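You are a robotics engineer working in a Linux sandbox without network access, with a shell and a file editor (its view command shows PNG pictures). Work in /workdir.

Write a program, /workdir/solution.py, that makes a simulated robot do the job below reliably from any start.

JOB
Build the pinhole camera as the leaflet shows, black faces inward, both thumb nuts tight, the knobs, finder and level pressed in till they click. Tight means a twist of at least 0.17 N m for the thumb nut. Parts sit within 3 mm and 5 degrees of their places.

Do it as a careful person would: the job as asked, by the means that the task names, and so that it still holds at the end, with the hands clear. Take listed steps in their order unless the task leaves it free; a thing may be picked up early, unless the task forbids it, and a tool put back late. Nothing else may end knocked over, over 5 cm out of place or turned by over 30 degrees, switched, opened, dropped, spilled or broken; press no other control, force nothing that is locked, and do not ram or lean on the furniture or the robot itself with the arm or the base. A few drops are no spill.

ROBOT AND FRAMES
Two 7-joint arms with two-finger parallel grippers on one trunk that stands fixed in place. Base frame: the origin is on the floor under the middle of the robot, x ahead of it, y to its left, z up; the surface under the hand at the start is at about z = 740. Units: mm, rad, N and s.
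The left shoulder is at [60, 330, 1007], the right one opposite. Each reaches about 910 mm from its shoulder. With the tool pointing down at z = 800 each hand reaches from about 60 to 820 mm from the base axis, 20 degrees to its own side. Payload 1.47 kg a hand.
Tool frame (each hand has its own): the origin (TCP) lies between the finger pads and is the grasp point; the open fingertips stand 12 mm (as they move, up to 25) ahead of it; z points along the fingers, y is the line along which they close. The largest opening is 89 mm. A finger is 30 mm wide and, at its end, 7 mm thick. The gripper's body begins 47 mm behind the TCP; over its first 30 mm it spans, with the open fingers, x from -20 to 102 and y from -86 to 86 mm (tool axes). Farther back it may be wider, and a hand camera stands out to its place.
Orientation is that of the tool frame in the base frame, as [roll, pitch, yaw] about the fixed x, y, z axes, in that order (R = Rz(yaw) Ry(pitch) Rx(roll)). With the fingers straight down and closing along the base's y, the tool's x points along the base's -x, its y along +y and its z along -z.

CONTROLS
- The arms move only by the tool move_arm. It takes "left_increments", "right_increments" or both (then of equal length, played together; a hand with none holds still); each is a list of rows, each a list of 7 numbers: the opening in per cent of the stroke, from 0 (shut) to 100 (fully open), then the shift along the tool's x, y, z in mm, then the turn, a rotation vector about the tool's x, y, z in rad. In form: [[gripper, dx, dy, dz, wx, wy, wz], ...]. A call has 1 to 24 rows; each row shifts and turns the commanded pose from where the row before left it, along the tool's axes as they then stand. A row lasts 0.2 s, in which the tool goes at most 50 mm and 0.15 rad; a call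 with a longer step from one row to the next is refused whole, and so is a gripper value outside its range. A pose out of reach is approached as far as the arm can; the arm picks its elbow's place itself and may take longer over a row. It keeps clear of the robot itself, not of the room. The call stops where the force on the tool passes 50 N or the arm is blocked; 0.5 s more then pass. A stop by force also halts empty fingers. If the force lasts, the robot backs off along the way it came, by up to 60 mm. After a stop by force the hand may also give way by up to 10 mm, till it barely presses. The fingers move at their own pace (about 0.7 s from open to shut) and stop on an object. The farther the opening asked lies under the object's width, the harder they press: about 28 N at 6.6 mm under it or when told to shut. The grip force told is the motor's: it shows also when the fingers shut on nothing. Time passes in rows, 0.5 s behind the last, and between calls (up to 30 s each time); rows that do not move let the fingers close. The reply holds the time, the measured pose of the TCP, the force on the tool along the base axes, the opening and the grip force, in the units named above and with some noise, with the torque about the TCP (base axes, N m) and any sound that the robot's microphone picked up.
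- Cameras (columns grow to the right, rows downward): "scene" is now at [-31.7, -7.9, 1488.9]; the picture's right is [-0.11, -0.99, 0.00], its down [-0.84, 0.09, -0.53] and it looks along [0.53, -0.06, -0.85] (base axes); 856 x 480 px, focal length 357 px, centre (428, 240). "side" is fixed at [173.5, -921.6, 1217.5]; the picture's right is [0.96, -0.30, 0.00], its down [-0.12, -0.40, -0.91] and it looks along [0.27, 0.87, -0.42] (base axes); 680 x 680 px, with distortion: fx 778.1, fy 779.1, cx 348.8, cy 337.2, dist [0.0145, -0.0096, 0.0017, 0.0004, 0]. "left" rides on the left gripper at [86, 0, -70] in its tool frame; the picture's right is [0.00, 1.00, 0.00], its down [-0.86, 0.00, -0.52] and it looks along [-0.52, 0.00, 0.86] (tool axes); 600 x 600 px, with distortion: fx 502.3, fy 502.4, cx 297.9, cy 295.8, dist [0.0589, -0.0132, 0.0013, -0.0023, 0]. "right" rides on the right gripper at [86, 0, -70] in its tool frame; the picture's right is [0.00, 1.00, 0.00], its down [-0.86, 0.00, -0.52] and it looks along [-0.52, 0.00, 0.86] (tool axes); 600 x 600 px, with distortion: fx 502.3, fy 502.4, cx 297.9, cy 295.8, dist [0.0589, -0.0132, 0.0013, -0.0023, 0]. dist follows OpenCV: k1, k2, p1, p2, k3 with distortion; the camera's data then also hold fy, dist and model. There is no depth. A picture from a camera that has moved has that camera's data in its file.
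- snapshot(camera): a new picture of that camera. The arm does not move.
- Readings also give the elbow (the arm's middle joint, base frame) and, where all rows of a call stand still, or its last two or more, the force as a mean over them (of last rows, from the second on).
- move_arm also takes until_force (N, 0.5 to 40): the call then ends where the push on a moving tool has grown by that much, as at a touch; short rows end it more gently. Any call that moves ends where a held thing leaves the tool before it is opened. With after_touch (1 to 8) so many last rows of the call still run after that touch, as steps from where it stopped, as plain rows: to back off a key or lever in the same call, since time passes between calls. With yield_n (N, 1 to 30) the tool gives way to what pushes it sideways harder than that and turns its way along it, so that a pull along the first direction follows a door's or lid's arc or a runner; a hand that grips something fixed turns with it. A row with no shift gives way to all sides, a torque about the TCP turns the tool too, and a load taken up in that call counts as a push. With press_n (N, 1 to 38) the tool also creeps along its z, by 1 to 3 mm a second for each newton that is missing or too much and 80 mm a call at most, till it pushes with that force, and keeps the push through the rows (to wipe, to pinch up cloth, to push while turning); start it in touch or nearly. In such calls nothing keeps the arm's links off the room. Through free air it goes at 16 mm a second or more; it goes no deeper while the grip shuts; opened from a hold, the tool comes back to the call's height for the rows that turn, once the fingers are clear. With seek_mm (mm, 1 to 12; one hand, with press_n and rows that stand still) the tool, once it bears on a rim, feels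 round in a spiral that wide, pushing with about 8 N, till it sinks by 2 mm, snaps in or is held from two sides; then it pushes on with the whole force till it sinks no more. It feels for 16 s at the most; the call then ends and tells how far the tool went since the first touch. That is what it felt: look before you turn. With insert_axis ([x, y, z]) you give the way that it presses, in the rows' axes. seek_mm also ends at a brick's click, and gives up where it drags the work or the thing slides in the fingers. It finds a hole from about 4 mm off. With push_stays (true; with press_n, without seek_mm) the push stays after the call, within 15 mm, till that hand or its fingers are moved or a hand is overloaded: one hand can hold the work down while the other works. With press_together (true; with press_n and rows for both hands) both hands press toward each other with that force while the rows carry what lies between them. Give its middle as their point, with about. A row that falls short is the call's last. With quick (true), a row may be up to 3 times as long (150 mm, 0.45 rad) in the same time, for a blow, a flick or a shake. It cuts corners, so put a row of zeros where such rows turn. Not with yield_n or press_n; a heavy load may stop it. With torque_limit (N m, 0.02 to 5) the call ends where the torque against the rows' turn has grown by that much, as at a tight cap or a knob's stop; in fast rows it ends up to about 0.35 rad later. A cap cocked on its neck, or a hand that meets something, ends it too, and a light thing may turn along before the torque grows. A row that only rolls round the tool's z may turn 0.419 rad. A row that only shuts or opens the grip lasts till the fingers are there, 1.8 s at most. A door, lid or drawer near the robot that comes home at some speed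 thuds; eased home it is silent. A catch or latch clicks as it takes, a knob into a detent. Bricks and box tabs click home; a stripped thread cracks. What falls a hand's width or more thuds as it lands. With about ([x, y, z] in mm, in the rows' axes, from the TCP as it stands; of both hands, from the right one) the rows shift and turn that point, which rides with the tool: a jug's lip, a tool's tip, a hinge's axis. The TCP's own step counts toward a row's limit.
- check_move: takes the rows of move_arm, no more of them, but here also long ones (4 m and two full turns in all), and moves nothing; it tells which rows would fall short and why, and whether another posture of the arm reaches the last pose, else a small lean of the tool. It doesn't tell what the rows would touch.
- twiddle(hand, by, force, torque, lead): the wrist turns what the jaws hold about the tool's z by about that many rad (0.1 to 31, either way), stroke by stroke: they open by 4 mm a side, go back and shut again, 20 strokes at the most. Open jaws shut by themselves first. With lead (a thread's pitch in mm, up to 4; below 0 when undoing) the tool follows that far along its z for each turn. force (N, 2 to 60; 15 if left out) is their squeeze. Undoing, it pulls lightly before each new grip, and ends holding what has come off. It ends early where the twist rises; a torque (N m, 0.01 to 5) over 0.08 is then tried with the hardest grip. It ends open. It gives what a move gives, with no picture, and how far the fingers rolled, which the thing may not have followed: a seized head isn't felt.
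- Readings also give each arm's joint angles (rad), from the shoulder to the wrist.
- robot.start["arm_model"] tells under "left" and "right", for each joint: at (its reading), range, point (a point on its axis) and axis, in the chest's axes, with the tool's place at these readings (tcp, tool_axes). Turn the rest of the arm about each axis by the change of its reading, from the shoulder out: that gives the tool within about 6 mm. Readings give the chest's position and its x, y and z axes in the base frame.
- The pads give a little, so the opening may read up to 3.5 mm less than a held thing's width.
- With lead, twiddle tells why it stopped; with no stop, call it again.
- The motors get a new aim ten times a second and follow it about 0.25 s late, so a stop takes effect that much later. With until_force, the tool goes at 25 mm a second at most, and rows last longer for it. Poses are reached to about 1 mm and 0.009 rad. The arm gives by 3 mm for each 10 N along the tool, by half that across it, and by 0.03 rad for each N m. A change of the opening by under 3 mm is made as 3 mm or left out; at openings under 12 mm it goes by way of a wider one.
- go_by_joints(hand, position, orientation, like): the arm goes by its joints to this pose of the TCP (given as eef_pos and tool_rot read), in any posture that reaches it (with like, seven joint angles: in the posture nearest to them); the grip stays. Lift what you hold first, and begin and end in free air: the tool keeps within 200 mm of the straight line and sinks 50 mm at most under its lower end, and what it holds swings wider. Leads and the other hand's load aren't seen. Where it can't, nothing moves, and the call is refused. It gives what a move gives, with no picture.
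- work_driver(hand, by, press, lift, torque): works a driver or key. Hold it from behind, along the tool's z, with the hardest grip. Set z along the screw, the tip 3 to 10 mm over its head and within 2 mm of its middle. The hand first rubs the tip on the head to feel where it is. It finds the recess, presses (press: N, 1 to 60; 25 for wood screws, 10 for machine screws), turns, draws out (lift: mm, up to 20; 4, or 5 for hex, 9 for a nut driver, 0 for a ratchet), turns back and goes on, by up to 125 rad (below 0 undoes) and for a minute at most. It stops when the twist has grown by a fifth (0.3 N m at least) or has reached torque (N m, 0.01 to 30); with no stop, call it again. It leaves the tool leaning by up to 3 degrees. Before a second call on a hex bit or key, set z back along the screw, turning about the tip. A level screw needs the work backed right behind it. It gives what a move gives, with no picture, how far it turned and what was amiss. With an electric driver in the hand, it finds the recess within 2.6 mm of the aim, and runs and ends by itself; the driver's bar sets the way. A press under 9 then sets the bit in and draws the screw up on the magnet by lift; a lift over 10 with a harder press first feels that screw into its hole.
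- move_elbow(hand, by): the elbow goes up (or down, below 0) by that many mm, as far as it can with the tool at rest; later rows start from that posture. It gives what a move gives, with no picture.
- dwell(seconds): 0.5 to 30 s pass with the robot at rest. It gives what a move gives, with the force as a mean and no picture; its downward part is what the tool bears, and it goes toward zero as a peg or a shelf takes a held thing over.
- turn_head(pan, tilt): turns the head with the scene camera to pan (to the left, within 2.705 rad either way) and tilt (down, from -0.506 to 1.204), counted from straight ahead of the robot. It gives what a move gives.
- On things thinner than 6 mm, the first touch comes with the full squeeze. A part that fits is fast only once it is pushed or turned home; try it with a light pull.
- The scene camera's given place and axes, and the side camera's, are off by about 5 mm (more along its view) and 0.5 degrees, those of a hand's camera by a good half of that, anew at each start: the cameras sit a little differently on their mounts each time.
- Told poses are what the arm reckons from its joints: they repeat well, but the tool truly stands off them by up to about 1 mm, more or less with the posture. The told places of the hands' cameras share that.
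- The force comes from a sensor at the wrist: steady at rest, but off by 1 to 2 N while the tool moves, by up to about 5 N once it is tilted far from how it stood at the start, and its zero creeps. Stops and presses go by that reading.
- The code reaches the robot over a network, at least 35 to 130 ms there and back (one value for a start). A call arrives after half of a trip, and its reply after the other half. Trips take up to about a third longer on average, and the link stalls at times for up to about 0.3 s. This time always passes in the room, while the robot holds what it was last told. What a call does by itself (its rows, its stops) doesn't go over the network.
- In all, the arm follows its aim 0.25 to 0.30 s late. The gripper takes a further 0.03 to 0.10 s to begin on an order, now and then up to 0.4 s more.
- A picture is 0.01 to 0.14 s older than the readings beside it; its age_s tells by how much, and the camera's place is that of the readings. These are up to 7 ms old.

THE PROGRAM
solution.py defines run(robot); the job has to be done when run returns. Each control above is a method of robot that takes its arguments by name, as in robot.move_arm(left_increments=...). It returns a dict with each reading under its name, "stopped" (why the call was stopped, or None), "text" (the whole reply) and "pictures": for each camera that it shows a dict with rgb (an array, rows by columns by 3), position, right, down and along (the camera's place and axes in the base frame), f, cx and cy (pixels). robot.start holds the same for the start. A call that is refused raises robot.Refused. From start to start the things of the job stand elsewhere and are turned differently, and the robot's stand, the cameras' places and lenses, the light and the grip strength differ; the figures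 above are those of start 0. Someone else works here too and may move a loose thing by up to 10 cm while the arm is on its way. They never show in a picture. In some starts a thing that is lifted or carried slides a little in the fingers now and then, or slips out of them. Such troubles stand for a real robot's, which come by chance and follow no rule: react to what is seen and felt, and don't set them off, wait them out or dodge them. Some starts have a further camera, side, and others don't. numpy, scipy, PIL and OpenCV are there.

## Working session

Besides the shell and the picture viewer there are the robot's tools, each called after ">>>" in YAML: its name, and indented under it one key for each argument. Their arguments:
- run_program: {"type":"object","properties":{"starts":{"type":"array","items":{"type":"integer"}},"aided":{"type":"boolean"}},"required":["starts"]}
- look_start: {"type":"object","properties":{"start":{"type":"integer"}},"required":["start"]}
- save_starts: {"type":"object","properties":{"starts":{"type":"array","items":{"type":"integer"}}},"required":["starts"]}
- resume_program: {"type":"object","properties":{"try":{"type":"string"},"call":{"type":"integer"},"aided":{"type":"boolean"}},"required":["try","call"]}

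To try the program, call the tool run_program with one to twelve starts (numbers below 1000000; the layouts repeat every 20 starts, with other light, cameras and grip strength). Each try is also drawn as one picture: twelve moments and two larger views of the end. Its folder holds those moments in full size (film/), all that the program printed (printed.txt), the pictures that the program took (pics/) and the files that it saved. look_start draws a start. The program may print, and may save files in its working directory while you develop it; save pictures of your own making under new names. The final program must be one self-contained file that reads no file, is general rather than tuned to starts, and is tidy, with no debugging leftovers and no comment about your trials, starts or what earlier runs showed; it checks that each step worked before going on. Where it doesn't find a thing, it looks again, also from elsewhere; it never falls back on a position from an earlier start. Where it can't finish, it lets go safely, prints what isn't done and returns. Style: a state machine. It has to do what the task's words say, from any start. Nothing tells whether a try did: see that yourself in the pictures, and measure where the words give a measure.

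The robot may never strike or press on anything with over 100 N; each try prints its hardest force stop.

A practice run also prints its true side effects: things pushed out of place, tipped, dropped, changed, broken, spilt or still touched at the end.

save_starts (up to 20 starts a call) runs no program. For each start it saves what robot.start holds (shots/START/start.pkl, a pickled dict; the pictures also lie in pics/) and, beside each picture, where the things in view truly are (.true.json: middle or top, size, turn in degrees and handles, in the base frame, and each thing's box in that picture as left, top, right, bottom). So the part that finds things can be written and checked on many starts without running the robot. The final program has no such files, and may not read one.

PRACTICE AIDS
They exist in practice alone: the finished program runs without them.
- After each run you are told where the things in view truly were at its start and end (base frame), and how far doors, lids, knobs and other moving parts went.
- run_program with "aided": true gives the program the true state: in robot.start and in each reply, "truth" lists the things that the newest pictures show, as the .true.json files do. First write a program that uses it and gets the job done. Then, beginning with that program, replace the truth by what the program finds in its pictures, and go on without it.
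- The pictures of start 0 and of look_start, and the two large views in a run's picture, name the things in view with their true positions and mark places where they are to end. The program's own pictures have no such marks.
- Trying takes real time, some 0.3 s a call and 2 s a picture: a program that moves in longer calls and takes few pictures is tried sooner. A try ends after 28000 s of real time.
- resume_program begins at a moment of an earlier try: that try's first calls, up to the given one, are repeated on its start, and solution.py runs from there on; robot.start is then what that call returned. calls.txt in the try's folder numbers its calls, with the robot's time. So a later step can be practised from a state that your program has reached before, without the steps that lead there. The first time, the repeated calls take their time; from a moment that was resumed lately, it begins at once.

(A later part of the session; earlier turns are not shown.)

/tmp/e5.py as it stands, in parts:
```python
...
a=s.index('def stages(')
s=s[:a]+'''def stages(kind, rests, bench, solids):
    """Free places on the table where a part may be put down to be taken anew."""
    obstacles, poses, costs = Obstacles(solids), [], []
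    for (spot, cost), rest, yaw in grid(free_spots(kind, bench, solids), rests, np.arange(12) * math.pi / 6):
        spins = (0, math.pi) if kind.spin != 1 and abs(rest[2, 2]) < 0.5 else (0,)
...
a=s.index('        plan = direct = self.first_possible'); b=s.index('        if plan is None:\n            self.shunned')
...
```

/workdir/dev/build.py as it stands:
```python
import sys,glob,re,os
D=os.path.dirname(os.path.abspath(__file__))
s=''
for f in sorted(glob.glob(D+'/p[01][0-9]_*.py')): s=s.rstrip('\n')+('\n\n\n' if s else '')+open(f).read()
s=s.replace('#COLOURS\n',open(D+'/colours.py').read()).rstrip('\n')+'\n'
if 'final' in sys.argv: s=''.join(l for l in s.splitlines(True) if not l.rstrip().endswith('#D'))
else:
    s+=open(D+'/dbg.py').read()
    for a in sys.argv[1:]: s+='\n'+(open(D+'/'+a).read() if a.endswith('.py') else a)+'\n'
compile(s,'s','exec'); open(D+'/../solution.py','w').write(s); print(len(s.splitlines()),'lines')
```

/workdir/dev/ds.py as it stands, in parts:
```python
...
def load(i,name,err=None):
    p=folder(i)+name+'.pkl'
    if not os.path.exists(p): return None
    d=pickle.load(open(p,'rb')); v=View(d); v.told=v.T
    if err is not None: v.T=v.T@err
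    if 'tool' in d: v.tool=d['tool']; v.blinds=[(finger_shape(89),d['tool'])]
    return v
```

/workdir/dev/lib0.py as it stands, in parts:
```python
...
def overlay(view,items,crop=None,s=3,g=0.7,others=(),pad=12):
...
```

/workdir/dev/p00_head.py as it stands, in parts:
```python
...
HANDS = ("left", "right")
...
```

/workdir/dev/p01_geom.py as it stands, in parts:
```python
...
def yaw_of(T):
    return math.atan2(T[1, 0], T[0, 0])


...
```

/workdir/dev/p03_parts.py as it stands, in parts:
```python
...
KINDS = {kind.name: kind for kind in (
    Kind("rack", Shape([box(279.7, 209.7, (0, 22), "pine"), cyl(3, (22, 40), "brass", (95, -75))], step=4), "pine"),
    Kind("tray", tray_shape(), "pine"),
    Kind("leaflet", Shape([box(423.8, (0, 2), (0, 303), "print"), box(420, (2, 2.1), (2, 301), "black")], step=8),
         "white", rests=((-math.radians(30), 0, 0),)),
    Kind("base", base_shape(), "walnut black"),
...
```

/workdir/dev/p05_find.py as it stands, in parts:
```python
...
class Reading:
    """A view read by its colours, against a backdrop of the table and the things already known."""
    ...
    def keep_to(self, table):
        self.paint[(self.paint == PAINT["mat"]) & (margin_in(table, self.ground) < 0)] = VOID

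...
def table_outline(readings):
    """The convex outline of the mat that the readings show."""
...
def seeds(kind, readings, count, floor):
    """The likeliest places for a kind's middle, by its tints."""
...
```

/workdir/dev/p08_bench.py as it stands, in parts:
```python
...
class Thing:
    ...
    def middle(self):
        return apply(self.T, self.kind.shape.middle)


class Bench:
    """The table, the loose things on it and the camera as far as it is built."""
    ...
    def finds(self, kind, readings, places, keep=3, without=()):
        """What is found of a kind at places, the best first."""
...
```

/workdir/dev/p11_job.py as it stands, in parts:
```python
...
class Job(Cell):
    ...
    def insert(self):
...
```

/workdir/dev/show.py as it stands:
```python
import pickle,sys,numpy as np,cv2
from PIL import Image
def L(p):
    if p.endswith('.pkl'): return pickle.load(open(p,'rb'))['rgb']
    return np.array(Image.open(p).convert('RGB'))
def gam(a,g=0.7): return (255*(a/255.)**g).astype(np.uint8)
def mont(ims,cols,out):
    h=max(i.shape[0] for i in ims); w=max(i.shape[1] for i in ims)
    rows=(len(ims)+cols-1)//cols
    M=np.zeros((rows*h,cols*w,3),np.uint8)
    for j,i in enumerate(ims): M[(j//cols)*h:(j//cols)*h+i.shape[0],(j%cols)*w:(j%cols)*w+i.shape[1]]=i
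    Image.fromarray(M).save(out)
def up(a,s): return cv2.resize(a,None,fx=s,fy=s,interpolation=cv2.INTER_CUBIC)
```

View /workdir/v/a.png

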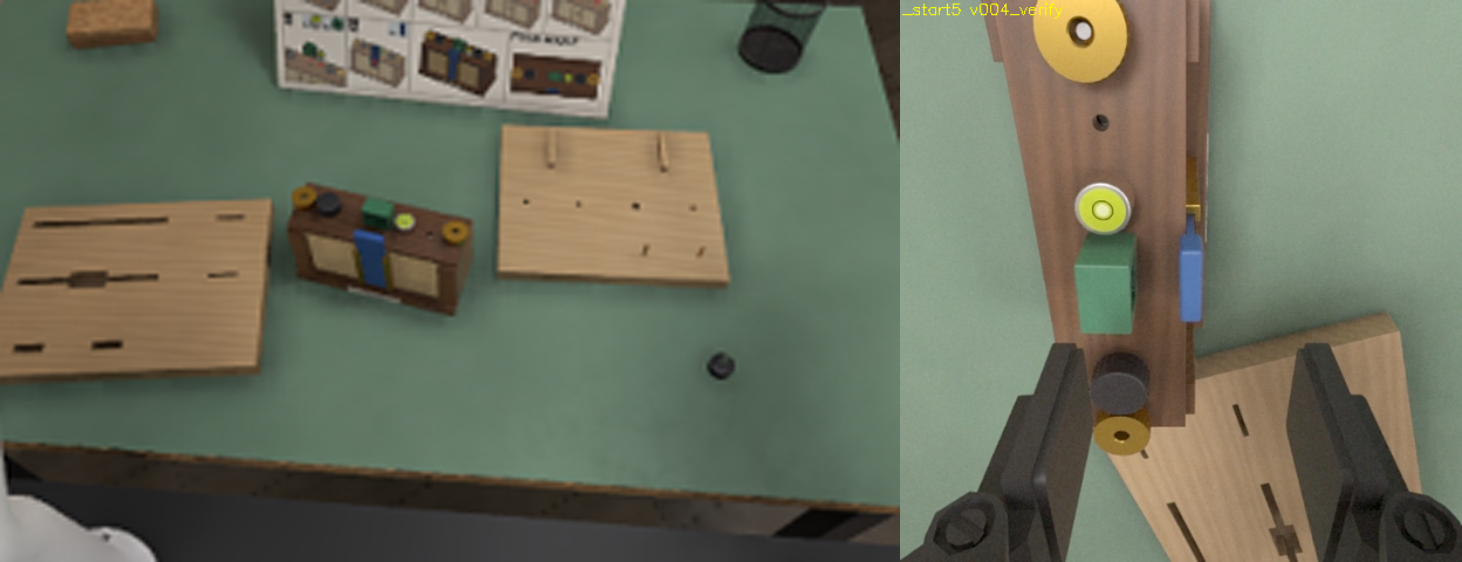

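```bash
cd /workdir/dev; python build.py; grep -l "survey" /tmp/*.py *.py | tr '\n' ' '; echo; for f in $(grep -l "survey" /tmp/*.py); do echo "--- $f"; cat $f; done | head -70
```

```text
2690 lines
/tmp/e5.py c4.py d1.py dbg.py g7.py p08_bench.py p10_cell.py p11_job.py 
--- /tmp/e5.py
import sys; sys.path.insert(0,'/workdir/dev')
from ed import sub
s=open('p09_plan.py').read()
a=s.index('def stages(')
s=s[:a]+'''def stages(kind, rests, bench, solids):
    """Free places on the table where a part may be put down to be taken anew."""
    obstacles, poses, costs = Obstacles(solids), [], []
    for (spot, cost), rest, yaw in grid(free_spots(kind, bench, solids), rests, np.arange(12) * math.pi / 6):
        spins = (0, math.pi) if kind.spin != 1 and abs(rest[2, 2]) < 0.5 else (0,)
        for R in (rot(yaw * UP) @ rest @ rot(spin * UP) for spin in spins):
            T = pose((*(spot - R @ kind.shape.middle)[:2], TABLE + kind.shape.lowest(R)), R)
            points = apply(T, kind.shape.points[::3])
            if obstacles.room(points, np.zeros(len(points))) > 12:
                poses.append(T)
                costs.append(cost)
    fall = 5.0 if kind.name in ("level", "thumb nut") else 1.0
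    return Sites(np.reshape(poses, (-1, 4, 4)), solids, fall, np.array(costs))


def leading_on(kind, stops, goals, arms, limit=np.inf):
    """Adds to the cost of each of stops that of the way on to goals, which must be under limit."""
    again, onward = Sites(stops.poses, stops.obstacles.solids), np.full(len(stops.poses), np.inf)
    for goal in goals:
        for plan in itertools.islice(plans(kind, again, goal, arms), 150):
            strain = again.strain(plan.arm, plan.grasp)
            onward = np.minimum(onward, plan.cost + strain - strain.min())
            if plan.cost > min(limit, onward.min() + 3):
                break
    stops.costs = stops.costs + np.where(onward < limit, onward, np.inf)
    return stops


def servings(kind, sites, arm):
    """The cheaper ways for an arm to serve one of sites: cost, grasp and site, none much like another."""
    ways = {}
    for grasp in sorted(grasps(kind), key=lambda grasp: grasp.cost):
        key = grasp.family, *np.round(apply(grasp.G, (0, 0, tip_at(grasp.width))) / 16)
        if key not in ways and np.isfinite(sites.leaning(grasp).min()):
            cost, site = sites.best(arm, grasp)
            if site:
                ways[key] = cost + grasp.cost, grasp, site
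    return sorted(ways.values(), key=lambda way: way[0])[:40]


def meeting(kind, giver, give, taker, take):
    """A pose in the air for a part in which both arms hold it easily, or None."""
    across = unit(give.G[:3, 2] - take.G[:3, 2] - (give.G - take.G)[:3, 3] / 250)
    other = unit(cross(across, np.eye(3)[np.abs(across).argmin()]))
    frame = pose(kind.shape.middle, np.column_stack([other, across, cross(other, across)]))
    poses = np.array([shift(450, 0, TABLE + 230) @ turn(z=yaw + math.pi * (giver.side > 0)) @ turn(y=pitch) @ inv(frame)
                      for yaw, pitch in grid((0, -0.5, 0.5), np.arange(12) * math.pi / 6)])
    costs = sum(arm.chain.solve(poses @ grasp.G, arm.q)[1] + tilts(poses @ grasp.G) ** 2
                for arm, grasp in ((giver, give), (taker, take)))
    return poses[costs.argmin()] if costs.min() < 8 else None


def handovers(kind, picks, seats, arms):
    """Plans by which one hand takes a part and gives it to the other, which goes on by plan.then."""
    pairs = [(first[0] + second[0], giver, first, taker, second) for giver, taker in itertools.permutations(arms)
             for first, second in grid(servings(kind, picks, giver), servings(kind, seats, taker))]
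    for cost, giver, (_, give, pick), taker, (_, take, seat) in sorted(pairs, key=lambda pair: pair[0])[:1500]:
        hand = Obstacles([(hand_shape(round(give.width + 12)), give.G)])
        if hand.room(*swept(backed(take.G, 0, BACK_OFF), *hand_balls(round(take.width + 16)))) > 12:
            part = meeting(kind, giver, give, taker, take)
            if part is not None:
                plan = Plan(giver, give, pick, Site(part, part @ give.G, give.width + 12, 0.0), cost)
                plan.then = Plan(taker, take, Site(part, part @ take.G, take.width + 16, 0.0), seat, cost)
                yield plan
```

```bash
cd /workdir/dev; cat d1.py; cat ds.py
```

```text
from ds import *
import sys,time
M=pickle.load(open('mounts.pkl','rb'))
REC=[]
_f=Bench.finds
def finds(self,kind,*a,**k):
    global FOUND
    import lib0; lib0.FOUND=-9; r=_f(self,kind,*a,**k); lib0.FOUND=FOUND
    REC.append((kind.name,self.missing(kind.name),r)); return [f for f in r if f.merit>FOUND]
Bench.finds=finds
def process(i):
    views=[load(i,f'{h}_{n}',M[i,h]) for h in HANDS for n in('s0','s1')]
    b=Bench(); b.survey(views,load(i,'scene'),('leaflet','tray','rack','base')+LOOSE); return b,views
if __name__=='__main__':
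  out={}
  for i in map(int,sys.argv[1:]):
    REC.clear(); t=time.time(); b,views=process(i); t=time.time()-t
    tr=truth_items(truth(i)); s=f'{i} {t:.0f}s cl{[(int(T[0,3]),int(T[1,3]),int(sh.hi[0])) for sh,T in b.clutter]}'
    for name,n,r in REC:
        k=KINDS[name]; s+=f' |{name[:7]}'
        for j,f in enumerate(r[:n+1]):
            e=[(apart(f.T@Lk@pose(k.shape.middle),T@pose(k.shape.middle))) for kk,Ts in tr if kk is k for T in Ts for Lk in (k.likenesses() if name!='rack' else [np.eye(4),turn(z=math.pi)])]
            e=min(e,key=lambda x:x[0]+10*x[1]) if e else (0,0)
            if j<n: s+=f' {f.merit:.2f}'+(f'!{e[0]:.0f}/{math.degrees(e[1]):.0f}' if e[0]>6 or e[1]>.2 else '')
            elif f.merit>.4: s+=f' ({f.merit:.2f})'
    print(s,[n for n in KINDS if b.missing(n)],flush=True)
    pickle.dump(([(t.kind.name,t.T) for t in b.things],[(sh.hi[0],T) for sh,T in b.clutter],b.table),open(f'/tmp/bench{i}.pkl','wb'))
from tr1 import *
import glob
def folder(i): return glob.glob(f'{D}/../runs/01[12]_start{i}/')[0]
def truth(i): return json.load(open(f'{D}/../shots/{i}/pics/000_scene.true.json'))['things']
def load(i,name,err=None):
    p=folder(i)+name+'.pkl'
    if not os.path.exists(p): return None
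    d=pickle.load(open(p,'rb')); v=View(d); v.told=v.T
    if err is not None: v.T=v.T@err
    if 'tool' in d: v.tool=d['tool']; v.blinds=[(finger_shape(89),d['tool'])]
    return v
```

```bash
cd /workdir/dev; export OMP_NUM_THREADS=1; (timeout 570 python d1.py 20 21 22 23 24 25 26 27 28 29 > /tmp/o1.txt 2>&1 &  timeout 570 python d1.py 30 31 32 33 34 35 36 37 38 39 > /tmp/o2.txt 2>&1; wait); grep -v '^seek' /tmp/o1.txt /tmp/o2.txt | cut -d: -f2- | cut -c1-420
```

```text
20 7s cl[(772, 328, 48), (808, -552, 40), (230, 438, 59)] |leaflet 1.44 (0.69) |tray 1.47 (0.97) |rack 1.68 (0.54) |base 1.72 |end blo 1.63 1.63 (0.50) |film ro 1.56 |finder 0.88 (0.56) |level 0.86 |thumb n 1.52 1.51 (0.84) |knob 1.69 1.34 (1.18) []
21 9s cl[(768, 534, 47), (802, -354, 38)] |leaflet 1.29 |tray 1.42 (1.08) |rack 1.58 |base 1.65 |front p 1.39 (0.72) |end blo 1.75 1.66!3/180 (0.55) |film ro 1.42 |finder 0.81 |level 0.99 |thumb n 1.57 1.35 (0.91) |knob 1.46 1.39 []
22 9s cl[(814, 266, 35), (908, -360, 44), (912, 542, 60), (936, 98, 60)] |leaflet 0.52 |tray 1.45 (1.12) |rack 1.61 |base 1.70 |front p 1.48 (0.42) |end blo 1.61 1.50 (1.21) |film ro 1.42 |finder 0.88 |level 0.70 |thumb n 1.53 1.41 |knob 1.47 1.42 (0.97) ['leaflet']
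23 10s cl[(796, 210, 47), (911, -455, 40), (894, 440, 60), (914, 68, 60)] |leaflet 0.35 |tray 1.52 (1.11) |rack 1.66 |base 1.70 (0.48) |front p 1.41 |end blo 1.67 1.51 (0.70) |film ro 1.43 |finder 1.55 |level 0.72 (0.62) |thumb n 1.54 1.24 (0.71) |knob 1.58 1.16 ['leaflet']
24 10s cl[(832, 344, 26), (838, -498, 42)] |leaflet 1.31 |tray 1.41 (1.02) |rack 1.61 |base 1.54 (0.57) |front p 1.27 (0.40) |end blo 1.54 1.33 (0.93) |film ro 1.38 |finder 0.82 (0.53) |level 0.99 (0.88) |thumb n 1.36!214/49 1.35 (1.22) |knob 1.60 1.30 (0.62) []
25 9s cl[(766, 544, 37), (800, -350, 28), (224, 426, 60)] |leaflet 1.36 |tray 1.36 (1.11) |rack 1.66 |base 1.58 |end blo 1.65 1.42 (0.54) |film ro 1.34 |finder 0.85 |level 0.77 |thumb n 1.52 1.49 (0.49) |knob 1.52 1.45 (1.06) []
26 11s cl[(776, 418, 59), (814, -454, 43)] |leaflet 1.41 |tray 1.46 (1.09) |rack 1.69 |base 1.67 |front p 1.46 (0.71) |end blo 1.58 1.48 (0.67) |film ro 1.57 |finder 0.83 (0.81) |level 0.99 (0.91) |thumb n 1.55 1.40 |knob 1.43 1.11 (1.01) []
27 9s cl[(842, -353, 38), (848, 538, 60)] |leaflet 1.16 |tray 1.39 (1.06) |rack 1.70 |base 1.64 |front p 1.53 (0.86) |end blo 1.69 1.28!2/180 |film ro 1.52 |finder 0.87 (0.76) |level 0.81 |thumb n 1.42 1.41 |knob 1.38 1.36 (1.09) []
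28 10s cl[(770, 482, 47), (806, -401, 43), (254, 562, 60)] |leaflet 1.52 |tray 1.38 (1.06) |rack 1.67 |base 1.49 |front p 1.52 (0.69) |end blo 1.47 1.43 (0.74) |film ro 1.35 |finder 0.97 |level 0.73 |thumb n 1.55 1.23 (0.84) |knob 1.64 1.61 (0.41) []
29 11s cl[(824, 328, 37), (848, -562, 36)] |leaflet 1.37 |tray 1.36 (1.02) |rack 1.47 (1.06) |base 1.53 |front p 1.35!3/180 (0.69) |end blo 1.63 1.42 (0.76) |film ro 1.24 |finder 0.80 |level 0.94 (0.91) |thumb n 1.34 1.34 (1.33) |knob 1.37 1.09 []
30 10s cl[(851, -409, 40), (846, 480, 60)] |leaflet 1.45 (0.51) |tray 1.40 (1.13) |rack 1.55 |base 1.60 |front p 0.56!3/179 |end blo 1.41 1.31 |film ro 1.46 |finder 0.93 (0.47) |level 0.80 |thumb n 1.57 1.21 (0.55) |knob 1.42 1.35 (0.90) ['front panel']
31 11s cl[(796, 188, 29), (896, -407, 40), (890, 476, 60), (911, 3, 60)] |leaflet 0.63 |tray 1.42 (1.14) |rack 1.57 |base 1.44 |front p 1.46 |end blo 1.50 1.39 (1.13) |film ro 1.35 |finder 0.83 |level 0.62 (0.56) |thumb n 1.44 1.42 (1.06) |knob 1.31 1.30 (0.62) ['leaflet', 'level']
32 9s cl[(927, -466, 42), (920, 438, 60)] |leaflet 1.36 |tray 1.47 (1.11) |rack 1.54 |base 1.52 |front p 1.42 |end blo 1.55 1.30 |film ro 1.31 |finder 0.75 (0.59) |level 0.81 |thumb n 1.36 1.34 (0.70) |knob 1.76 1.50 (0.46) []
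33 10s cl[(824, 344, 21), (852, -516, 43)] |leaflet 1.08 |tray 1.46 (1.39) |rack 1.63 (1.06) |base 1.62 |front p 1.58 (0.92) |end blo 1.63 1.53 (1.21) |film ro 1.54 |finder 0.71 |level 0.87 |thumb n 1.56 1.33 (1.05) |knob 1.51 1.28 []
34 10s cl[(772, 384, 40), (789, -522, 34), (236, 514, 36)] |leaflet 1.22 (0.94) |tray 1.38 (0.99) |rack 1.70 (0.68) |base 1.73 |front p 1.40 (0.67) |end blo 1.53 1.39 (0.58) |film ro 1.59 |finder 0.75 |level 0.84 (0.77) |thumb n 1.54 1.34 (0.72) |knob 1.43 1.37 (1.22) []
35 11s cl[(828, 344, 21), (850, -514, 42)] |leaflet 1.48 |tray 1.39 (1.02) |rack 1.67 |base 1.36 |front p 1.54 (0.83) |end blo 1.51 1.34 (0.77) |film ro 1.07 |finder 0.93 |level 1.22 |thumb n 1.64 1.19 (0.97) |knob 1.30 1.27 []
36 11s cl[(906, -559, 44), (906, 328, 60)] |leaflet 1.53 |tray 1.51 (1.09) |rack 1.69 |base 1.67 |front p 1.41 (0.88) |end blo 1.71 1.64 (1.48) |film ro 1.47 |finder 0.91 |level 0.92 |thumb n 1.56 1.51 (1.43) |knob 1.63 1.62 []
37 11s cl[(768, 330, 43), (789, -543, 43)] |leaflet 1.35 |tray 1.38 (1.03) |rack 1.58 |base 1.64 |front p 1.48 (0.89) |end blo 1.73 1.35 (0.48) |film ro 1.28 |finder 0.97 |level 0.72 |thumb n 1.62 1.40 (0.63) |knob 1.43 1.33 (0.41) []
38 9s cl[(802, -200, 41), (910, -502, 41), (906, 396, 60), (922, -212, 60)] |leaflet 0.80 |tray 1.48 (1.06) |rack 1.55 |base 1.45 |front p 1.40 |end blo 1.64 1.55 (0.47) |film ro 1.53 |finder 0.86 |level 0.57 |thumb n 1.37 1.17!5/49 (0.86) |knob 1.54 1.40 (0.93) ['level']
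39 7s cl[(871, -402, 43), (852, 498, 60)] |leaflet 1.26 |tray 1.36 (1.05) |rack 1.62 |base 1.52 (0.40) |end blo 1.45 1.34 (0.78) |film ro 1.50 |finder 1.34 |level 0.83 |thumb n 1.43 1.34 (0.61) |knob 1.52 1.38 (0.73) []
```

```bash
cd /workdir/dev; export OMP_NUM_THREADS=1; cat lib0.py | head -12; grep -n -A3 'Kind("leaflet"' old4/p03_parts.py; cat > /tmp/t4.py <<'E'
import sys; sys.path.insert(0,'/workdir/dev')
from ds import *
from show import *
M=pickle.load(open('/workdir/dev/mounts.pkl','rb'))
ims=[]
for i in (22,23,31,38):
    views=[load(i,f'{h}_{n}',M[i,h]) for h in HANDS for n in('s0','s1')]; head=load(i,'scene')
    readings=[Reading(v) for v in views+[head]]; b=Bench(); b.table=table_outline(readings)
    for r in readings: r.keep_to(b.table)
    k=KINDS['leaflet']; import lib0; lib0.FOUND=-9
    fs=b.finds(k,readings,seeds(k,readings,4,b.floor)); print(i,[(f.middle.round(),round(yaw_of(f.T),2),round(f.merit,2),round(f.purity,2),round(f.support,2)) for f in fs])
    ims.append(overlay(head,[(k.shape,fs[0].T)],(200,0,680,300),1.4))
mont(ims,2,'/workdir/v/a.png')
E
python /tmp/t4.py
```

```text
import pickle, os
D=os.path.dirname(os.path.abspath(__file__))
for f in ('p00_head','p01_geom','p02_shape','p03_parts','p04_view','p05_find','p06_arm','p07_route','p08_bench','p09_plan'):
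    exec(compile(open(f'{D}/{f}.py').read(),f,'exec'))
from show import *
def note(*a): pass
if os.path.exists(f'{D}/colours.py'): exec(open(f'{D}/colours.py').read())
np.set_printoptions(precision=2,suppress=True,linewidth=160)
def LV(p,err=None): return View(pickle.load(open(p,'rb')),err)
def overlay(view,items,crop=None,s=3,g=0.7,others=(),pad=12):
    pts=[]
    for k,(sh,T) in enumerate(items):
128:    Kind("leaflet", Shape([box(423.8, (0, 2), (0, 303), "print")], step=8), "white",
129-         rests=((-math.radians(30), 0, 0),)),
130-    Kind("base", base_shape(), "walnut black"),
131-    Kind("roller", Shape([cyl(10.5, (0, 64), "steel")], [hole(0, 0, z, d, paint=paint) for z in (0, 64)
22 [(array([869., 151., 872.]), -1.57, np.float64(0.52), np.float64(0.42), 0.53)]
23 [(array([ 628., -341.,  872.]), 2.25, np.float64(0.35), np.float64(0.2), 0.16), (array([932.,  89., 872.]), 1.48, np.float64(0.15), np.float64(0.0), 0.39)]
31 [(array([858.,   5., 872.]), 2.34, np.float64(0.63), np.float64(0.3), 0.33), (array([ 622., -178.,  872.]), 0.63, np.float64(0.37), np.float64(0.05), 0.32)]
38 [(array([829.,  26., 872.]), 0.92, np.float64(0.8), np.float64(0.44), 0.36), (array([ 541., -205.,  872.]), 1.39, np.float64(0.3), np.float64(0.13), 0.17)]
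```

View /workdir/v/a.png

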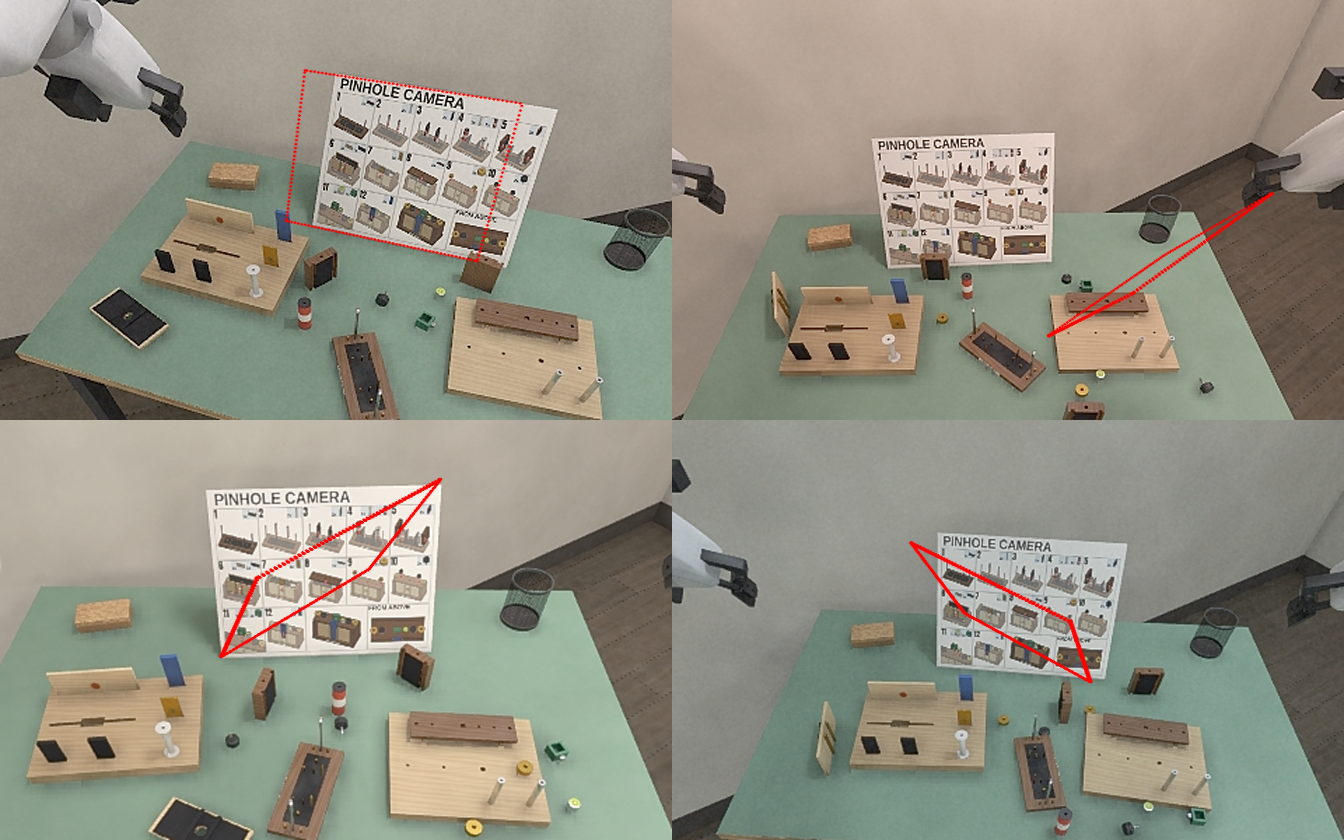

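```bash
cd /workdir/dev; cat p05_find.py
```

```text
# ---------------------------------------------------------------- finding things by colour

#COLOURS
LEVELS, STRAY, VOID = 64, 0.4, -1


def hues(linear, mat):
    """Log ratios of red and blue to green, and log brightness, all against the mat's colour."""
    logs = np.log(linear / mat + 0.05)
    return np.stack([logs[..., 0] - logs[..., 1], logs[..., 2] - logs[..., 1], logs[..., 1]], -1)


def mat_colour(rgb):
    pixels = LINEAR[rgb[::4, ::4]].reshape(-1, 3)
    r, g, b = pixels.T
    green = (g > 1.25 * r) & (g > 1.05 * b) & (g > 0.02)
    return np.median(pixels[green], 0) if green.sum() > 200 else np.array([0.10, 0.17, 0.11])


class Reading:
    """A view read by its colours, against a backdrop of the table and the things already known."""

    def __init__(self, view, table=None, solids=()):
        self.view = view
        r, g, b = (view.rgb.astype(np.int32) * LEVELS >> 8).transpose(2, 0, 1)
        cells = (r * LEVELS + g) * LEVELS + b
        present = np.bincount(cells.ravel(), minlength=LEVELS ** 3) > 0
        self.cells = (np.cumsum(present) - 1).astype(np.uint16)[cells]
        colours = (np.column_stack(np.unravel_index(np.flatnonzero(present), (LEVELS,) * 3)) + 0.5) / LEVELS
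        features = hues(colours ** 2.2, mat_colour(view.rgb))[:, None]
        self.odds = np.zeros((len(colours), len(PAINT)), np.float32)
        for name, blobs in COLOURS.items():
            share, middle, spread = np.hsplit(np.array(blobs), (1, 4))
            density = np.exp(-0.5 * (((features - middle) / spread) ** 2).sum(2)) / spread.prod(1)
            self.odds[:, PAINT[name]] = density @ share[:, 0] / STRAY
        rows, columns = np.mgrid[0:view.size[1]:2, 0:view.size[0]:2]
        self.rays = view.rays(np.stack([columns, rows], -1)).astype(np.float32)
        self.depth = (TABLE - view.eye[2]) / np.minimum(self.rays[..., 2], -1e-3)
        self.ground = (view.eye[:2] + self.rays[..., :2] * self.depth[..., None]).astype(np.float32)
        self.paint = np.zeros(self.depth.shape, np.int8)
        for shape, T in view.blinds:
            self.cover(shape, T, VOID)
        if table is not None:
            self.keep_to(table)
        for shape, T in solids:
            self.cover(shape, T)

    def keep_to(self, table):
        self.paint[(self.paint == PAINT["mat"]) & (margin_in(table, self.ground) < 0)] = VOID

    def cover(self, shape, T, paint=None, grow=0.0):
        """Adds a solid to the backdrop."""
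        corners = apply(T, list(itertools.product(*zip(shape.lo - grow, shape.hi + grow))))
        pixels = np.clip(self.view.project(corners) / 2, -4, 1e4)
        (u0, v0), (u1, v1) = np.maximum(pixels.min(0) - 3, 0).astype(int), pixels.max(0).astype(int) + 5
        for top in range(v0, min(v1, len(self.rays)), 40):
            window = np.s_[top:min(top + 40, v1), u0:u1]
            rays = self.rays[window]
            if rays.size:
                far, paints = shape.cast(apply(inv(T), self.view.eye), rays.reshape(-1, 3) @ T[:3, :3], grow)
                far, paints = far.reshape(rays.shape[:2]), paints.reshape(rays.shape[:2])
                nearer = far < self.depth[window]
                self.depth[window][nearer] = far[nearer]
                paints = np.where(paints == PAINT["print"], VOID, paints)
                self.paint[window][nearer] = paints[nearer] if paint is None else paint

    def _gain(self, cells, paint, behind):
        own, other = self.odds[cells, paint], self.odds[cells, behind]
        return (own - other - 0.5) / (own + other + 1)

    def gains(self, paints):
        """At half size, how much better than the backdrop one of paints explains each pixel."""
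        gain = np.max([self._gain(self.cells[::2, ::2], paint, self.paint) for paint in paints], 0)
        return np.where(self.paint == VOID, 0, gain).astype(np.float32)

    def unexplained(self):
        return (self.odds[self.cells[::2, ::2], self.paint] < 0.3) & (self.paint == PAINT["mat"])

    def score(self, shape, poses, thin=1, swell=1.0):
        """For each pose of a shape: the gain summed over its picture, and that picture's area.
        Steel counts only where it faces up: elsewhere it mirrors what lies around it."""
        view = self.view
        P, N, paints = (column[::thin] for column in shape.skin)
        P = shape.middle + swell * (P - shape.middle)
        local = inv(view.T) @ poses
        C = (local[:, :3, :3] @ P.T + local[:, :3, 3:]).astype(np.float32)
        eyes = -(local[:, :3, 3:].transpose(0, 2, 1) @ local[:, :3, :3])[:, 0]
        facing = (eyes @ N.T - (N * P).sum(1)) * thin * swell ** 2
        owner, point = np.nonzero((facing > 0) & (C[:, 2] > 20))
        x, y, z = C[owner, :, point].T
        pixels = np.rint(np.stack(view.bend(x / z, y / z), -1) * view.focal + view.centre).astype(int)
        inside = view.within(pixels, 0)
        u, v = np.clip(pixels, 0, view.size - 1).T
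        behind = self.paint[v // 2, u // 2]
        counts = inside & (behind != VOID) & (behind != paints[point]) & (z < self.depth[v // 2, u // 2] + 6)
        counts &= (paints[point] != PAINT["steel"]) | ((poses[:, 2, :3] @ unit(N).T)[owner, point] > 0.5)
        area = counts * facing[owner, point] * view.focal.prod() / z ** 3
        gain = self._gain(self.cells[v, u], paints[point], behind)
        return np.array([np.bincount(owner, weights, len(poses)) for weights in (gain * area, area)])


def margin_in(outline, points):
    """How far inside a convex outline points lie."""
    sides = unit(np.roll(outline, -1, 0) - outline)
    inward = np.column_stack([-sides[:, 1], sides[:, 0]]).astype(np.float32)
    return (points @ inward.T - (outline * inward).sum(1).astype(np.float32)).min(-1)


def table_outline(readings):
    """The convex outline of the mat that the readings show."""
    points = []
    for reading in readings:
        mat = (reading.odds[reading.cells[::2, ::2], PAINT["mat"]] > 20) & (reading.paint != VOID)
        mat = cv2.morphologyEx(mat.astype(np.uint8), cv2.MORPH_OPEN, np.ones((5, 5), np.uint8))
        points.append(reading.ground[(mat > 0) & (np.abs(reading.ground) < 1500).all(2)])
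    hull = cv2.convexHull(np.vstack(points))
    return cv2.approxPolyDP(hull, 6, True)[:, 0].astype(float)


def seeds(kind, readings, count, floor):
    """The likeliest places for a kind's middle, by its tints."""
    found = []
    size = np.sort(kind.shape.hi - kind.shape.lo)
    height = kind.shape.lowest(kind.rests[0]) + kind.rests[0][2] @ kind.shape.middle
    for reading in readings:
        scale = reading.view.focal[0] / 2 / np.median(reading.depth)
        sigma = max(0.8, 0.2 * math.sqrt(size[1] * size[2]) * scale)
        small = min(1.0, 3 / sigma)
        gain = cv2.resize(np.maximum(reading.gains(kind.tints), -0.15), None, fx=small, fy=small,
                          interpolation=cv2.INTER_AREA)
        gain = cv2.GaussianBlur(gain, (0, 0), sigma * small)
        wide = int(3 * sigma * small) | 1
        rows, columns = np.nonzero((gain >= cv2.dilate(gain, np.ones((wide, wide), np.uint8))) & (gain > 0.04))
        pixels = (np.column_stack([columns, rows]) + 0.5) * 2 / small - 1
        cells = tuple(np.minimum(pixels, reading.view.size - 1).T[::-1].astype(int) // 2)
        behind = reading.view.eye + reading.rays[cells] * reading.depth[cells][:, None]
        under = np.minimum(floor(behind[:, :2]), behind[:, 2] + 8)
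        found += zip(gain[rows, columns], reading.view.on_level(pixels, np.maximum(under, TABLE) + height))
    chosen = []
    for _, place in sorted(found, key=lambda item: -item[0]):
        if len(chosen) < count and all(norm(place - other) > 0.7 * size[1] for other in chosen):
            chosen.append(place)
    return chosen


def total_score(shape, poses, readings, thin=1, swell=1.0):
    return sum(reading.score(shape, np.asarray(poses), thin, swell) for reading in readings)


def nudge(shape, T, reading, span=16.0, count=17):
    """The shift across the line of sight that lays a shape best on its colours."""
    steps = np.linspace(-span, span, count)
    grid = np.array(list(itertools.product(steps, steps))) @ reading.view.T[:3, :2].T
    return grid[reading.score(shape, np.array([pose(d) @ T for d in grid]))[0].argmax()]


def search(kind, readings, place, floor, keep):
    """The poses at rest about a place that explain the colours best, each with its oddness."""
    shape, turns, states, rests = kind.shape, [], [], []
    for number, rest in enumerate(kind.rests):
        on_end = abs(rest[2, 2]) > 0.99
        count = 1 if kind.spin == 0 and on_end else 16
        turns.append(pose((0, 0, shape.lowest(rest) + rest[2] @ shape.middle), rest) @ pose(-shape.middle))
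        for k in range(count // 2 if kind.spin == 2 and on_end else count):
            states.append((place[0], place[1], 2 * math.pi * k / count))
            rests.append(number)
    turns, states, rests = np.array(turns), np.array(states), np.array(rests)

    def poses(states, turns):
        T = np.tile(np.eye(4), states.shape[:-1] + (1, 1))
        T[..., 0, 0] = T[..., 1, 1] = np.cos(states[..., 2])
        T[..., 1, 0], T[..., 0, 1] = np.sin(states[..., 2]), -np.sin(states[..., 2])
        T[..., :2, 3], T[..., 2, 3] = states[..., :2], floor(states[..., :2])
        return T @ turns

    moves = np.vstack([np.zeros(3), np.eye(3), -np.eye(3)]) * (0.22 * shape.radius, 0.22 * shape.radius, 0.25)
    for sweep in range(14):
        axes = poses(states, np.eye(4))[:, :3, :3]
        trials = states[:, None] + 0.79 ** sweep * moves @ axes.transpose(0, 2, 1)
        gain = total_score(shape, poses(trials, turns[rests, None]).reshape(-1, 4, 4), readings,
                           5 if sweep < 4 else 3 if sweep < 9 else 1)[0].reshape(len(states), -1)
        states, gain = trials[np.arange(len(states)), gain.argmax(1)], gain.max(1)
        firsts, others = [], []
        for k in np.argsort(0.15 * (rests >= kind.usual) * np.abs(gain) - gain):
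            kin = [j for j in firsts + others if rests[j] == rests[k]]
            if all(abs(wrap(states[k, 2] - states[j, 2])) > 0.15 for j in kin):
                (firsts if len(kin) < keep // 5 else others).append(k)
        chosen = (firsts + others)[:max(keep, int(len(states) * 0.75))]
        states, rests = states[chosen], rests[chosen]
    return list(zip(poses(states, turns[rests]), rests >= kind.usual))[:keep]


def search_edges(kind, view, place, floor, others):
    """The poses at rest, about the line of sight to a place, that lie best on the edges."""
    shape = kind.shape
    for number, rest in enumerate(kind.rests):
        centre = view.on_level(view.project(place), floor + shape.lowest(rest) + rest[2] @ shape.centroid)
        yaws = np.arange(1 if kind.spin == 0 and abs(rest[2, 2]) > 0.99 else 24) * math.pi / 12
        tried = [snapped(shape, pose(centre, rot(yaw * UP) @ rest) @ pose(-shape.centroid), view, 5, others, count=17)
                 for yaw in yaws]
        for _, T in sorted(tried, key=lambda item: -item[0])[:4]:
            yield T, number >= kind.usual


class Find:
    """A pose for a kind, refined on the edges, with how well the pictures bear it out."""

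    def __init__(self, kind, T, readings, others=(), odd=False, lean=0.002):
        shape, views = kind.shape, [reading.view for reading in readings]
        loose = max(3.0, 0.05 * shape.radius)
        self.kind, self.odd = kind, odd
        self.T, self.support, self.evidence = fit(
            shape, T, views, (loose, loose, 0.01 + 20 * lean, lean, lean, 2 * loose / shape.radius),
            others=near_to(others, shape, T), reaches=COARSE if loose > 4 else COARSE[1:])
        self.middle = apply(self.T, shape.middle)
        self.gain, self.area = total_score(shape, [self.T], readings)[:, 0]
        gain, area = total_score(shape, [self.T], readings, swell=1.35)[:, 0]
        self.purity = self.gain / max(self.area, 30)
        self.halo = (gain - self.gain) / max(area - self.area, 30)
        self.merit = self.purity + self.support - 0.6 * max(self.halo + 0.4, 0)


def near_to(solids, shape, T, within=90.0):
    middle = apply(T, shape.middle)
    return [(other, U) for other, U in solids
            if other.distance(apply(inv(U), middle)[None])[0] < shape.radius + within]


def best_of(finds):
    """Of several readings of one thing, that which explains most."""
    area, evidence = max(find.area for find in finds) + 1, max(max(find.evidence for find in finds), 5)
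    return max(finds, key=lambda find: find.gain / area + find.support + 0.25 * find.evidence / evidence
               - 0.1 * find.odd)


def told_apart(first, second, views, others):
    """Of two finds that look much alike, that whose own edges, which the other lacks, are seen."""
    if abs(first.merit - second.merit) > 0.25:
        return best_of([first, second])
    reach, width = (3, 1.5) if first.kind.spin else (4, 7.0)
    finds, shares = (first, second), [0.0, 0.0]
    for view in views:
        tracks = [Track(view, find.kind.shape, find.T, others, reach) for find in finds]
        for k in (0, 1) if all(len(track.P) for track in tracks) else ():
            own = np.linalg.norm(tracks[k].pixels[:, None] - tracks[1 - k].pixels, axis=2).min(1) > reach + 2
            shares[k] += (tracks[k].match(finds[k].T, width)[2][own] - 0.3).sum()
    note("told apart", shares)  #D
    return second if shares[1] > shares[0] else first


def clutter_in(reading):
    """Round stand-ins for the large things in a picture that nothing known explains."""
    cell, corner = 4.0, np.array([0.0, -1000.0])
    rows, columns = np.mgrid[0:300, 0:500]
    ground = np.dstack([corner[0] + cell * rows, corner[1] + cell * columns, np.full(rows.shape, TABLE)])
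    seen = cv2.remap(reading.unexplained().astype(np.uint8),
                     (reading.view.project(ground) / 2).astype(np.float32), None, cv2.INTER_NEAREST)
    large = cv2.morphologyEx(seen, cv2.MORPH_OPEN, cv2.getStructuringElement(cv2.MORPH_ELLIPSE, (11, 11)))
    for outline in cv2.findContours(large, cv2.RETR_EXTERNAL, cv2.CHAIN_APPROX_SIMPLE)[0]:
        (column, row), radius = cv2.minEnclosingCircle(outline)
        yield corner + cell * np.array([row, column]), cell * radius
```

```bash
cd /workdir/dev; cat p04_view.py; python - <<'E'
import pickle,glob,math
for r in sorted(glob.glob('/workdir/runs/024_*/ck00.pkl')):
    d=pickle.load(open(r,'rb')); print([(T[:3,3].round(),round(math.atan2(T[1,0],T[0,0]),2)) for n,T,_ in d['things'] if n=='leaflet'],end=' ')
E
```

```text
# ---------------------------------------------------------------- pictures and edge fitting

LINEAR = ((np.arange(256) / 255) ** 2.2).astype(np.float32)


class View:
    """One picture with its camera's pose; blinds are (shape, pose) that hide things in it."""

    def __init__(self, picture):
        self.rgb = np.asarray(picture["rgb"])
        axes = np.column_stack([picture["right"], picture["down"], picture["along"]])
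        self.T, self.tool = pose(picture["position"], Rotation.from_matrix(axes).as_matrix()), None
        self.focal = np.array([picture["f"], picture.get("fy", picture["f"])], float)
        self.centre = np.array([picture["cx"], picture["cy"]], float)
        self.dist = np.asarray(picture.get("dist", np.zeros(5)), float)
        self.size = np.array(self.rgb.shape[1::-1])
        self.blinds = []

    @property
    def eye(self):
        return self.T[:3, 3]

    def tones(self):
        """The picture in linear light, smoothed a little and scaled to a middle of one."""
        smooth = cv2.GaussianBlur(LINEAR[self.rgb], (0, 0), 0.7)
        return smooth / max(0.03, np.median(smooth[::8, ::8, 1]))

    def ridges(self):
        """For eight directions, how clear an edge with that normal is near each pixel (0 to 255)."""
        gx, gy = (cv2.Sobel(self.tones, -1, *order, scale=1 / 8) for order in ((1, 0), (0, 1)))
        xx, xy, yy = ((a * b).sum(2) for a, b in ((gx, gx), (gx, gy), (gy, gy)))
        scale = 50 / (self.tones.mean(2) + 0.06) ** 0.7
        slopes = [scale * np.sqrt(np.abs(c * c * xx + 2 * c * s * xy + s * s * yy))
                  for c, s in ((math.cos(k * math.pi / 8), math.sin(k * math.pi / 8)) for k in range(8))]
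        clear = (np.maximum(slopes[k] - 1.3 * slopes[k - 4] - 1, 0) for k in range(8))
        return np.array([cv2.blur(cv2.dilate((255 * c / (c + 4)).astype(np.uint8), None), (3, 3)) for c in clear])

    def bend(self, x, y):
        k1, k2, p1, p2, k3 = self.dist
        r2 = np.minimum(x * x + y * y, 2.0)
        k = 1 + r2 * (k1 + r2 * (k2 + r2 * k3))
        return (x * k + 2 * p1 * x * y + p2 * (r2 + 2 * x * x),
                y * k + p1 * (r2 + 2 * y * y) + 2 * p2 * x * y)

    def project(self, P):
        C = (np.asarray(P, float) - self.eye) @ self.T[:3, :3]
        depth = np.maximum(C[..., 2], 1.0)
        return np.stack(self.bend(C[..., 0] / depth, C[..., 1] / depth), -1) * self.focal + self.centre

    def rays(self, pixels):
        goal = (np.asarray(pixels, float) - self.centre) / self.focal
        q = goal.copy()
        for _ in range(4):
            q += goal - np.stack(self.bend(q[..., 0], q[..., 1]), -1)
        return np.concatenate([q, np.ones_like(q[..., :1])], -1) @ self.T[:3, :3].T

    def on_level(self, pixels, z):
        rays = self.rays(pixels)
        return self.eye + rays * ((z - self.eye[2]) / np.minimum(rays[..., 2], -1e-3))[..., None]

    def within(self, pixels, margin=4):
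        return ((pixels >= margin) & (pixels < self.size - margin)).all(-1)

    def sees(self, P, solids=(), grow=0.0):
        """Which points lie in the picture with nothing of solids or the blinds before them."""
        seen = self.within(self.project(P))
        rays = P - self.eye
        reach = 1 - 0.5 / np.linalg.norm(rays, axis=1)
        for group, margin in ((solids, grow), (self.blinds, 0.0)):
            for shape, T in group:
                eye = (self.eye - T[:3, 3]) @ T[:3, :3]
                seen &= shape.cast(eye, rays @ T[:3, :3], margin - 0.03)[0] > reach
        return seen

    def outline(self, shape, T, others=()):
        """The visible edge samples of a shape at pose T: points and tangents in its frame."""
        P, D = shape.edges(apply(inv(T), self.eye))
        W = apply(T, P)
        seen = self.sees(W, [(shape, T)])
        seen[seen] = self.sees(W[seen], others, 0.4)
        seen &= np.abs((unit(W - self.eye) * (D @ T[:3, :3].T)).sum(1)) < 0.985
        return P[seen], D[seen]

    def normals(self, W, D):
        """Pixels of world points and the unit normals there of edges that run along D."""
        pixels = self.project(W)
        along = unit(self.project(W + 0.2 * D) - pixels)
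        return pixels, np.stack([-along[..., 1], along[..., 0]], -1)

    def steps(self, pixels, normals, reach):
        """Colour steps across each edge: the offsets and strengths of the four clearest."""
        s = np.arange(-reach - 2, reach + 3, dtype=np.float32)
        along = np.stack([normals[:, 1], -normals[:, 0]], -1)
        profile = 0
        for side in (-1.3, 0.0, 1.3):
            at = ((pixels + side * along)[:, None] + s[:, None] * normals[:, None]).astype(np.float32)
            profile = profile + cv2.remap(self.tones, at, None, cv2.INTER_CUBIC,
                                          borderMode=cv2.BORDER_REPLICATE) / 3
        slope = np.linalg.norm(profile[:, 2:] - profile[:, :-2], axis=2) / 2
        before, here, after = slope[:, :-2], slope[:, 1:-1], slope[:, 2:]
        peak = (here >= before) & (here > after)
        offset = s[2:-2] + 0.5 * (before - after) / np.minimum(before - 2 * here + after, -1e-6)
        strength = np.where(peak, 50 * here / (np.abs(profile[:, 2:-2].mean(2)) + 0.06) ** 0.7, 0)
        best = np.argsort(-strength, 1)[:, :4]
        return np.take_along_axis(offset, best, 1), np.take_along_axis(strength, best, 1)


class Track:
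    """A shape's edge samples in one view, with the steps found near them."""

    def __init__(self, view, shape, T, others, reach):
        self.view = view
        self.P, D = view.outline(shape, T, others)
        if len(self.P):
            self.pixels, self.normals = view.normals(apply(T, self.P), D @ T[:3, :3].T)
            self.offsets, self.strengths = view.steps(self.pixels, self.normals, reach)

    def lengths(self):
        """How much of the picture's edges each sample stands for."""
        crowd = cKDTree(self.pixels).query(self.pixels, 12, distance_upper_bound=10)[0]
        return 1 / np.exp(-crowd ** 2 / 25).sum(1)

    def match(self, T, width):
        """World points, misses in pixels, weights, and how a miss grows with a point's shift."""
        view, W = self.view, apply(T, self.P)
        moved = ((view.project(W) - self.pixels) * self.normals).sum(1)
        misses = moved[:, None] - self.offsets
        clear = np.clip((self.strengths - EDGE_NOISE) / (2 * EDGE_NOISE), 0, 1)
        clear = clear * np.sqrt(self.strengths / (self.strengths.max(1, keepdims=True) + 1e-6))
        weights = clear / (1 + (misses / width) ** 2) ** 2
        pick = (np.arange(len(W)), weights.argmax(1))
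        C = (W - view.eye) @ view.T[:3, :3]
        g = self.normals * view.focal / C[:, 2:]
        g = np.column_stack([g, -(g * C[:, :2]).sum(1) / C[:, 2]]) @ view.T[:3, :3].T
        return W, misses[pick], weights[pick], g


EDGE_NOISE = 2.2
COARSE, FINE = (12, 7, 4, 3), (5, 3)


def snapped(shape, T, view, span, others=(), axes=((1, 0, 0), (0, 1, 0)), count=33):
    """How well a pose's edges lie on the picture's at the best shift along two axes, and that pose."""
    P, D = view.outline(shape, T, others)
    if len(P) < 10:
        return 0.0, T
    few = slice(None, None, 1 + len(P) // 150)
    W = apply(T, P[few])
    normals = view.normals(W, D[few] @ T[:3, :3].T)[1]
    directions = np.rint(np.arctan2(normals[:, 1], normals[:, 0]) * 8 / math.pi).astype(int) % 8
    steps = np.linspace(-span, span, count)
    shifts = np.array(list(itertools.product(steps, steps))) @ np.asarray(axes, float)
    u, v = np.clip(np.rint(view.project(W + shifts[:, None])), 0, view.size - 1).astype(int).T
    scores = view.ridges[directions[:, None], v, u].mean(0) - 10 * (shifts ** 2).sum(1) / span ** 2
    return scores.max(), pose(shifts[scores.argmax()]) @ T


def snap(*arguments):
    return snapped(*arguments)[1]


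def twist(step, frame, about):
    """The world motion for a step (shift, turn) along the axes of frame about a point."""
    R = rot(frame @ step[3:])
    return pose(about - R @ about + frame @ step[:3], R)


def fit(shape, T, views, freedom, frame=np.eye(3), about=None, others=(), reaches=FINE):
    """Fits a shape's pose to the edges in views.

    freedom holds the spreads allowed for shifts along and turns about the axes of frame.
    Returns the pose, the share of its edges that the pictures bear out, and the evidence for it:
    the length of the edges seen less that of those missed, with edges that overlap counted once.
    """
    about = apply(T, shape.middle) if about is None else about
    stiffness = 1 / np.maximum(np.asarray(freedom, float), 1e-6) ** 2
    start, total, tracks = T, np.zeros(6), []
    for reach in reaches:
        tracks = [t for t in (Track(v, shape, T, others, reach) for v in views) if len(t.P)]
        if not tracks:
            return start, 0.0, 0
        for width in (0.7 * reach, 0.45 * reach, 0.3 * reach):
            H, b = np.diag(stiffness), stiffness * total
            for track in tracks:
                W, miss, weight, g = track.match(T, width)
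                J = np.hstack([g @ frame, cross(W - about - frame @ total[:3], g) @ frame])
                weight = weight / (0.5 * width) ** 2 / 3
                H, b = H + (J.T * weight) @ J, b + J.T @ (weight * miss)
            total = total - np.linalg.solve(H, b)
            T = twist(total, frame, about) @ start
    weights = np.concatenate([t.match(T, 1.5)[2] for t in tracks])
    return T, float(weights.mean()), float((weights - 0.3) @ np.concatenate([t.lengths() for t in tracks]))


def calibrate(shape, T, views, mount, offsets):
    """Fits how a hand's camera sits on its mount to views of a thing that stands on the table.

    offsets are the shifts of the camera that lay the thing roughly on its picture in each view.
    Returns the camera's pose in the tool frame, the thing's pose and the share of edges borne out.
    """
    spreads = [3.5] * 3 + [0.006] * 3 + [10, 10, 0.4, 0.002, 0.002, 0.06] + [0.4] * 3 * len(views)
    stiffness = 1 / np.array(spreads) ** 2
    start, about, total = T, T[:3, 3], np.concatenate([np.zeros(12), *offsets])
    for view, offset in zip(views, offsets):
        view.T = pose(offset) @ view.tool @ mount
    for reach in (9, 7) + FINE:
        tracks = [(k, Track(view, shape, T, (), reach)) for k, view in enumerate(views)]
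        tracks = [(k, track) for k, track in tracks if len(track.P)]
        for width in (0.7 * reach, 0.45 * reach, 0.3 * reach):
            H, b = np.diag(stiffness), stiffness * total
            for k, track in tracks:
                W, miss, weight, g = track.match(T, width)
                R, J = track.view.T[:3, :3], np.zeros((len(W), len(spreads)))
                J[:, :6] = -np.hstack([g @ R, cross(W - track.view.eye, g) @ R])
                J[:, 6:12] = np.hstack([g, cross(W - about, g)])
                J[:, 12 + 3 * k:15 + 3 * k] = -g
                weight = weight / (0.5 * width) ** 2 / 3
                H, b = H + (J.T * weight) @ J, b + J.T @ (weight * miss)
            total = total - np.linalg.solve(H, b)
            error, T = pose(total[:3], rot(total[3:6])), twist(total[6:12], np.eye(3), about) @ start
            for view, offset in zip(views, total[12:].reshape(-1, 3)):
                view.T = pose(offset) @ view.tool @ mount @ error
    return mount @ error, T, float(np.mean([t.match(T, 1.5)[2].mean() for _, t in tracks] or 0.0))


[(array([681., -78., 741.]), -1.61)] [(array([653., 155., 741.]), -1.65)] [(array([786.,  87., 741.]), -1.57)] [(array([781.,  36., 741.]), -1.49)] [(array([730., -28., 741.]), -1.59)] [(array([663.,   7., 741.]), -1.46)] [(array([724.,  45., 741.]), -1.51)] [(array([656.,  94., 741.]), -1.63)] [(array([ 771., -126.,  741.]), 1.56)] [(array([720.,  53., 741.]), -1.6)] [(array([783.,   6., 741.]), -1.52)] [(array([738.,  79., 741.]), -1.57)] 
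```

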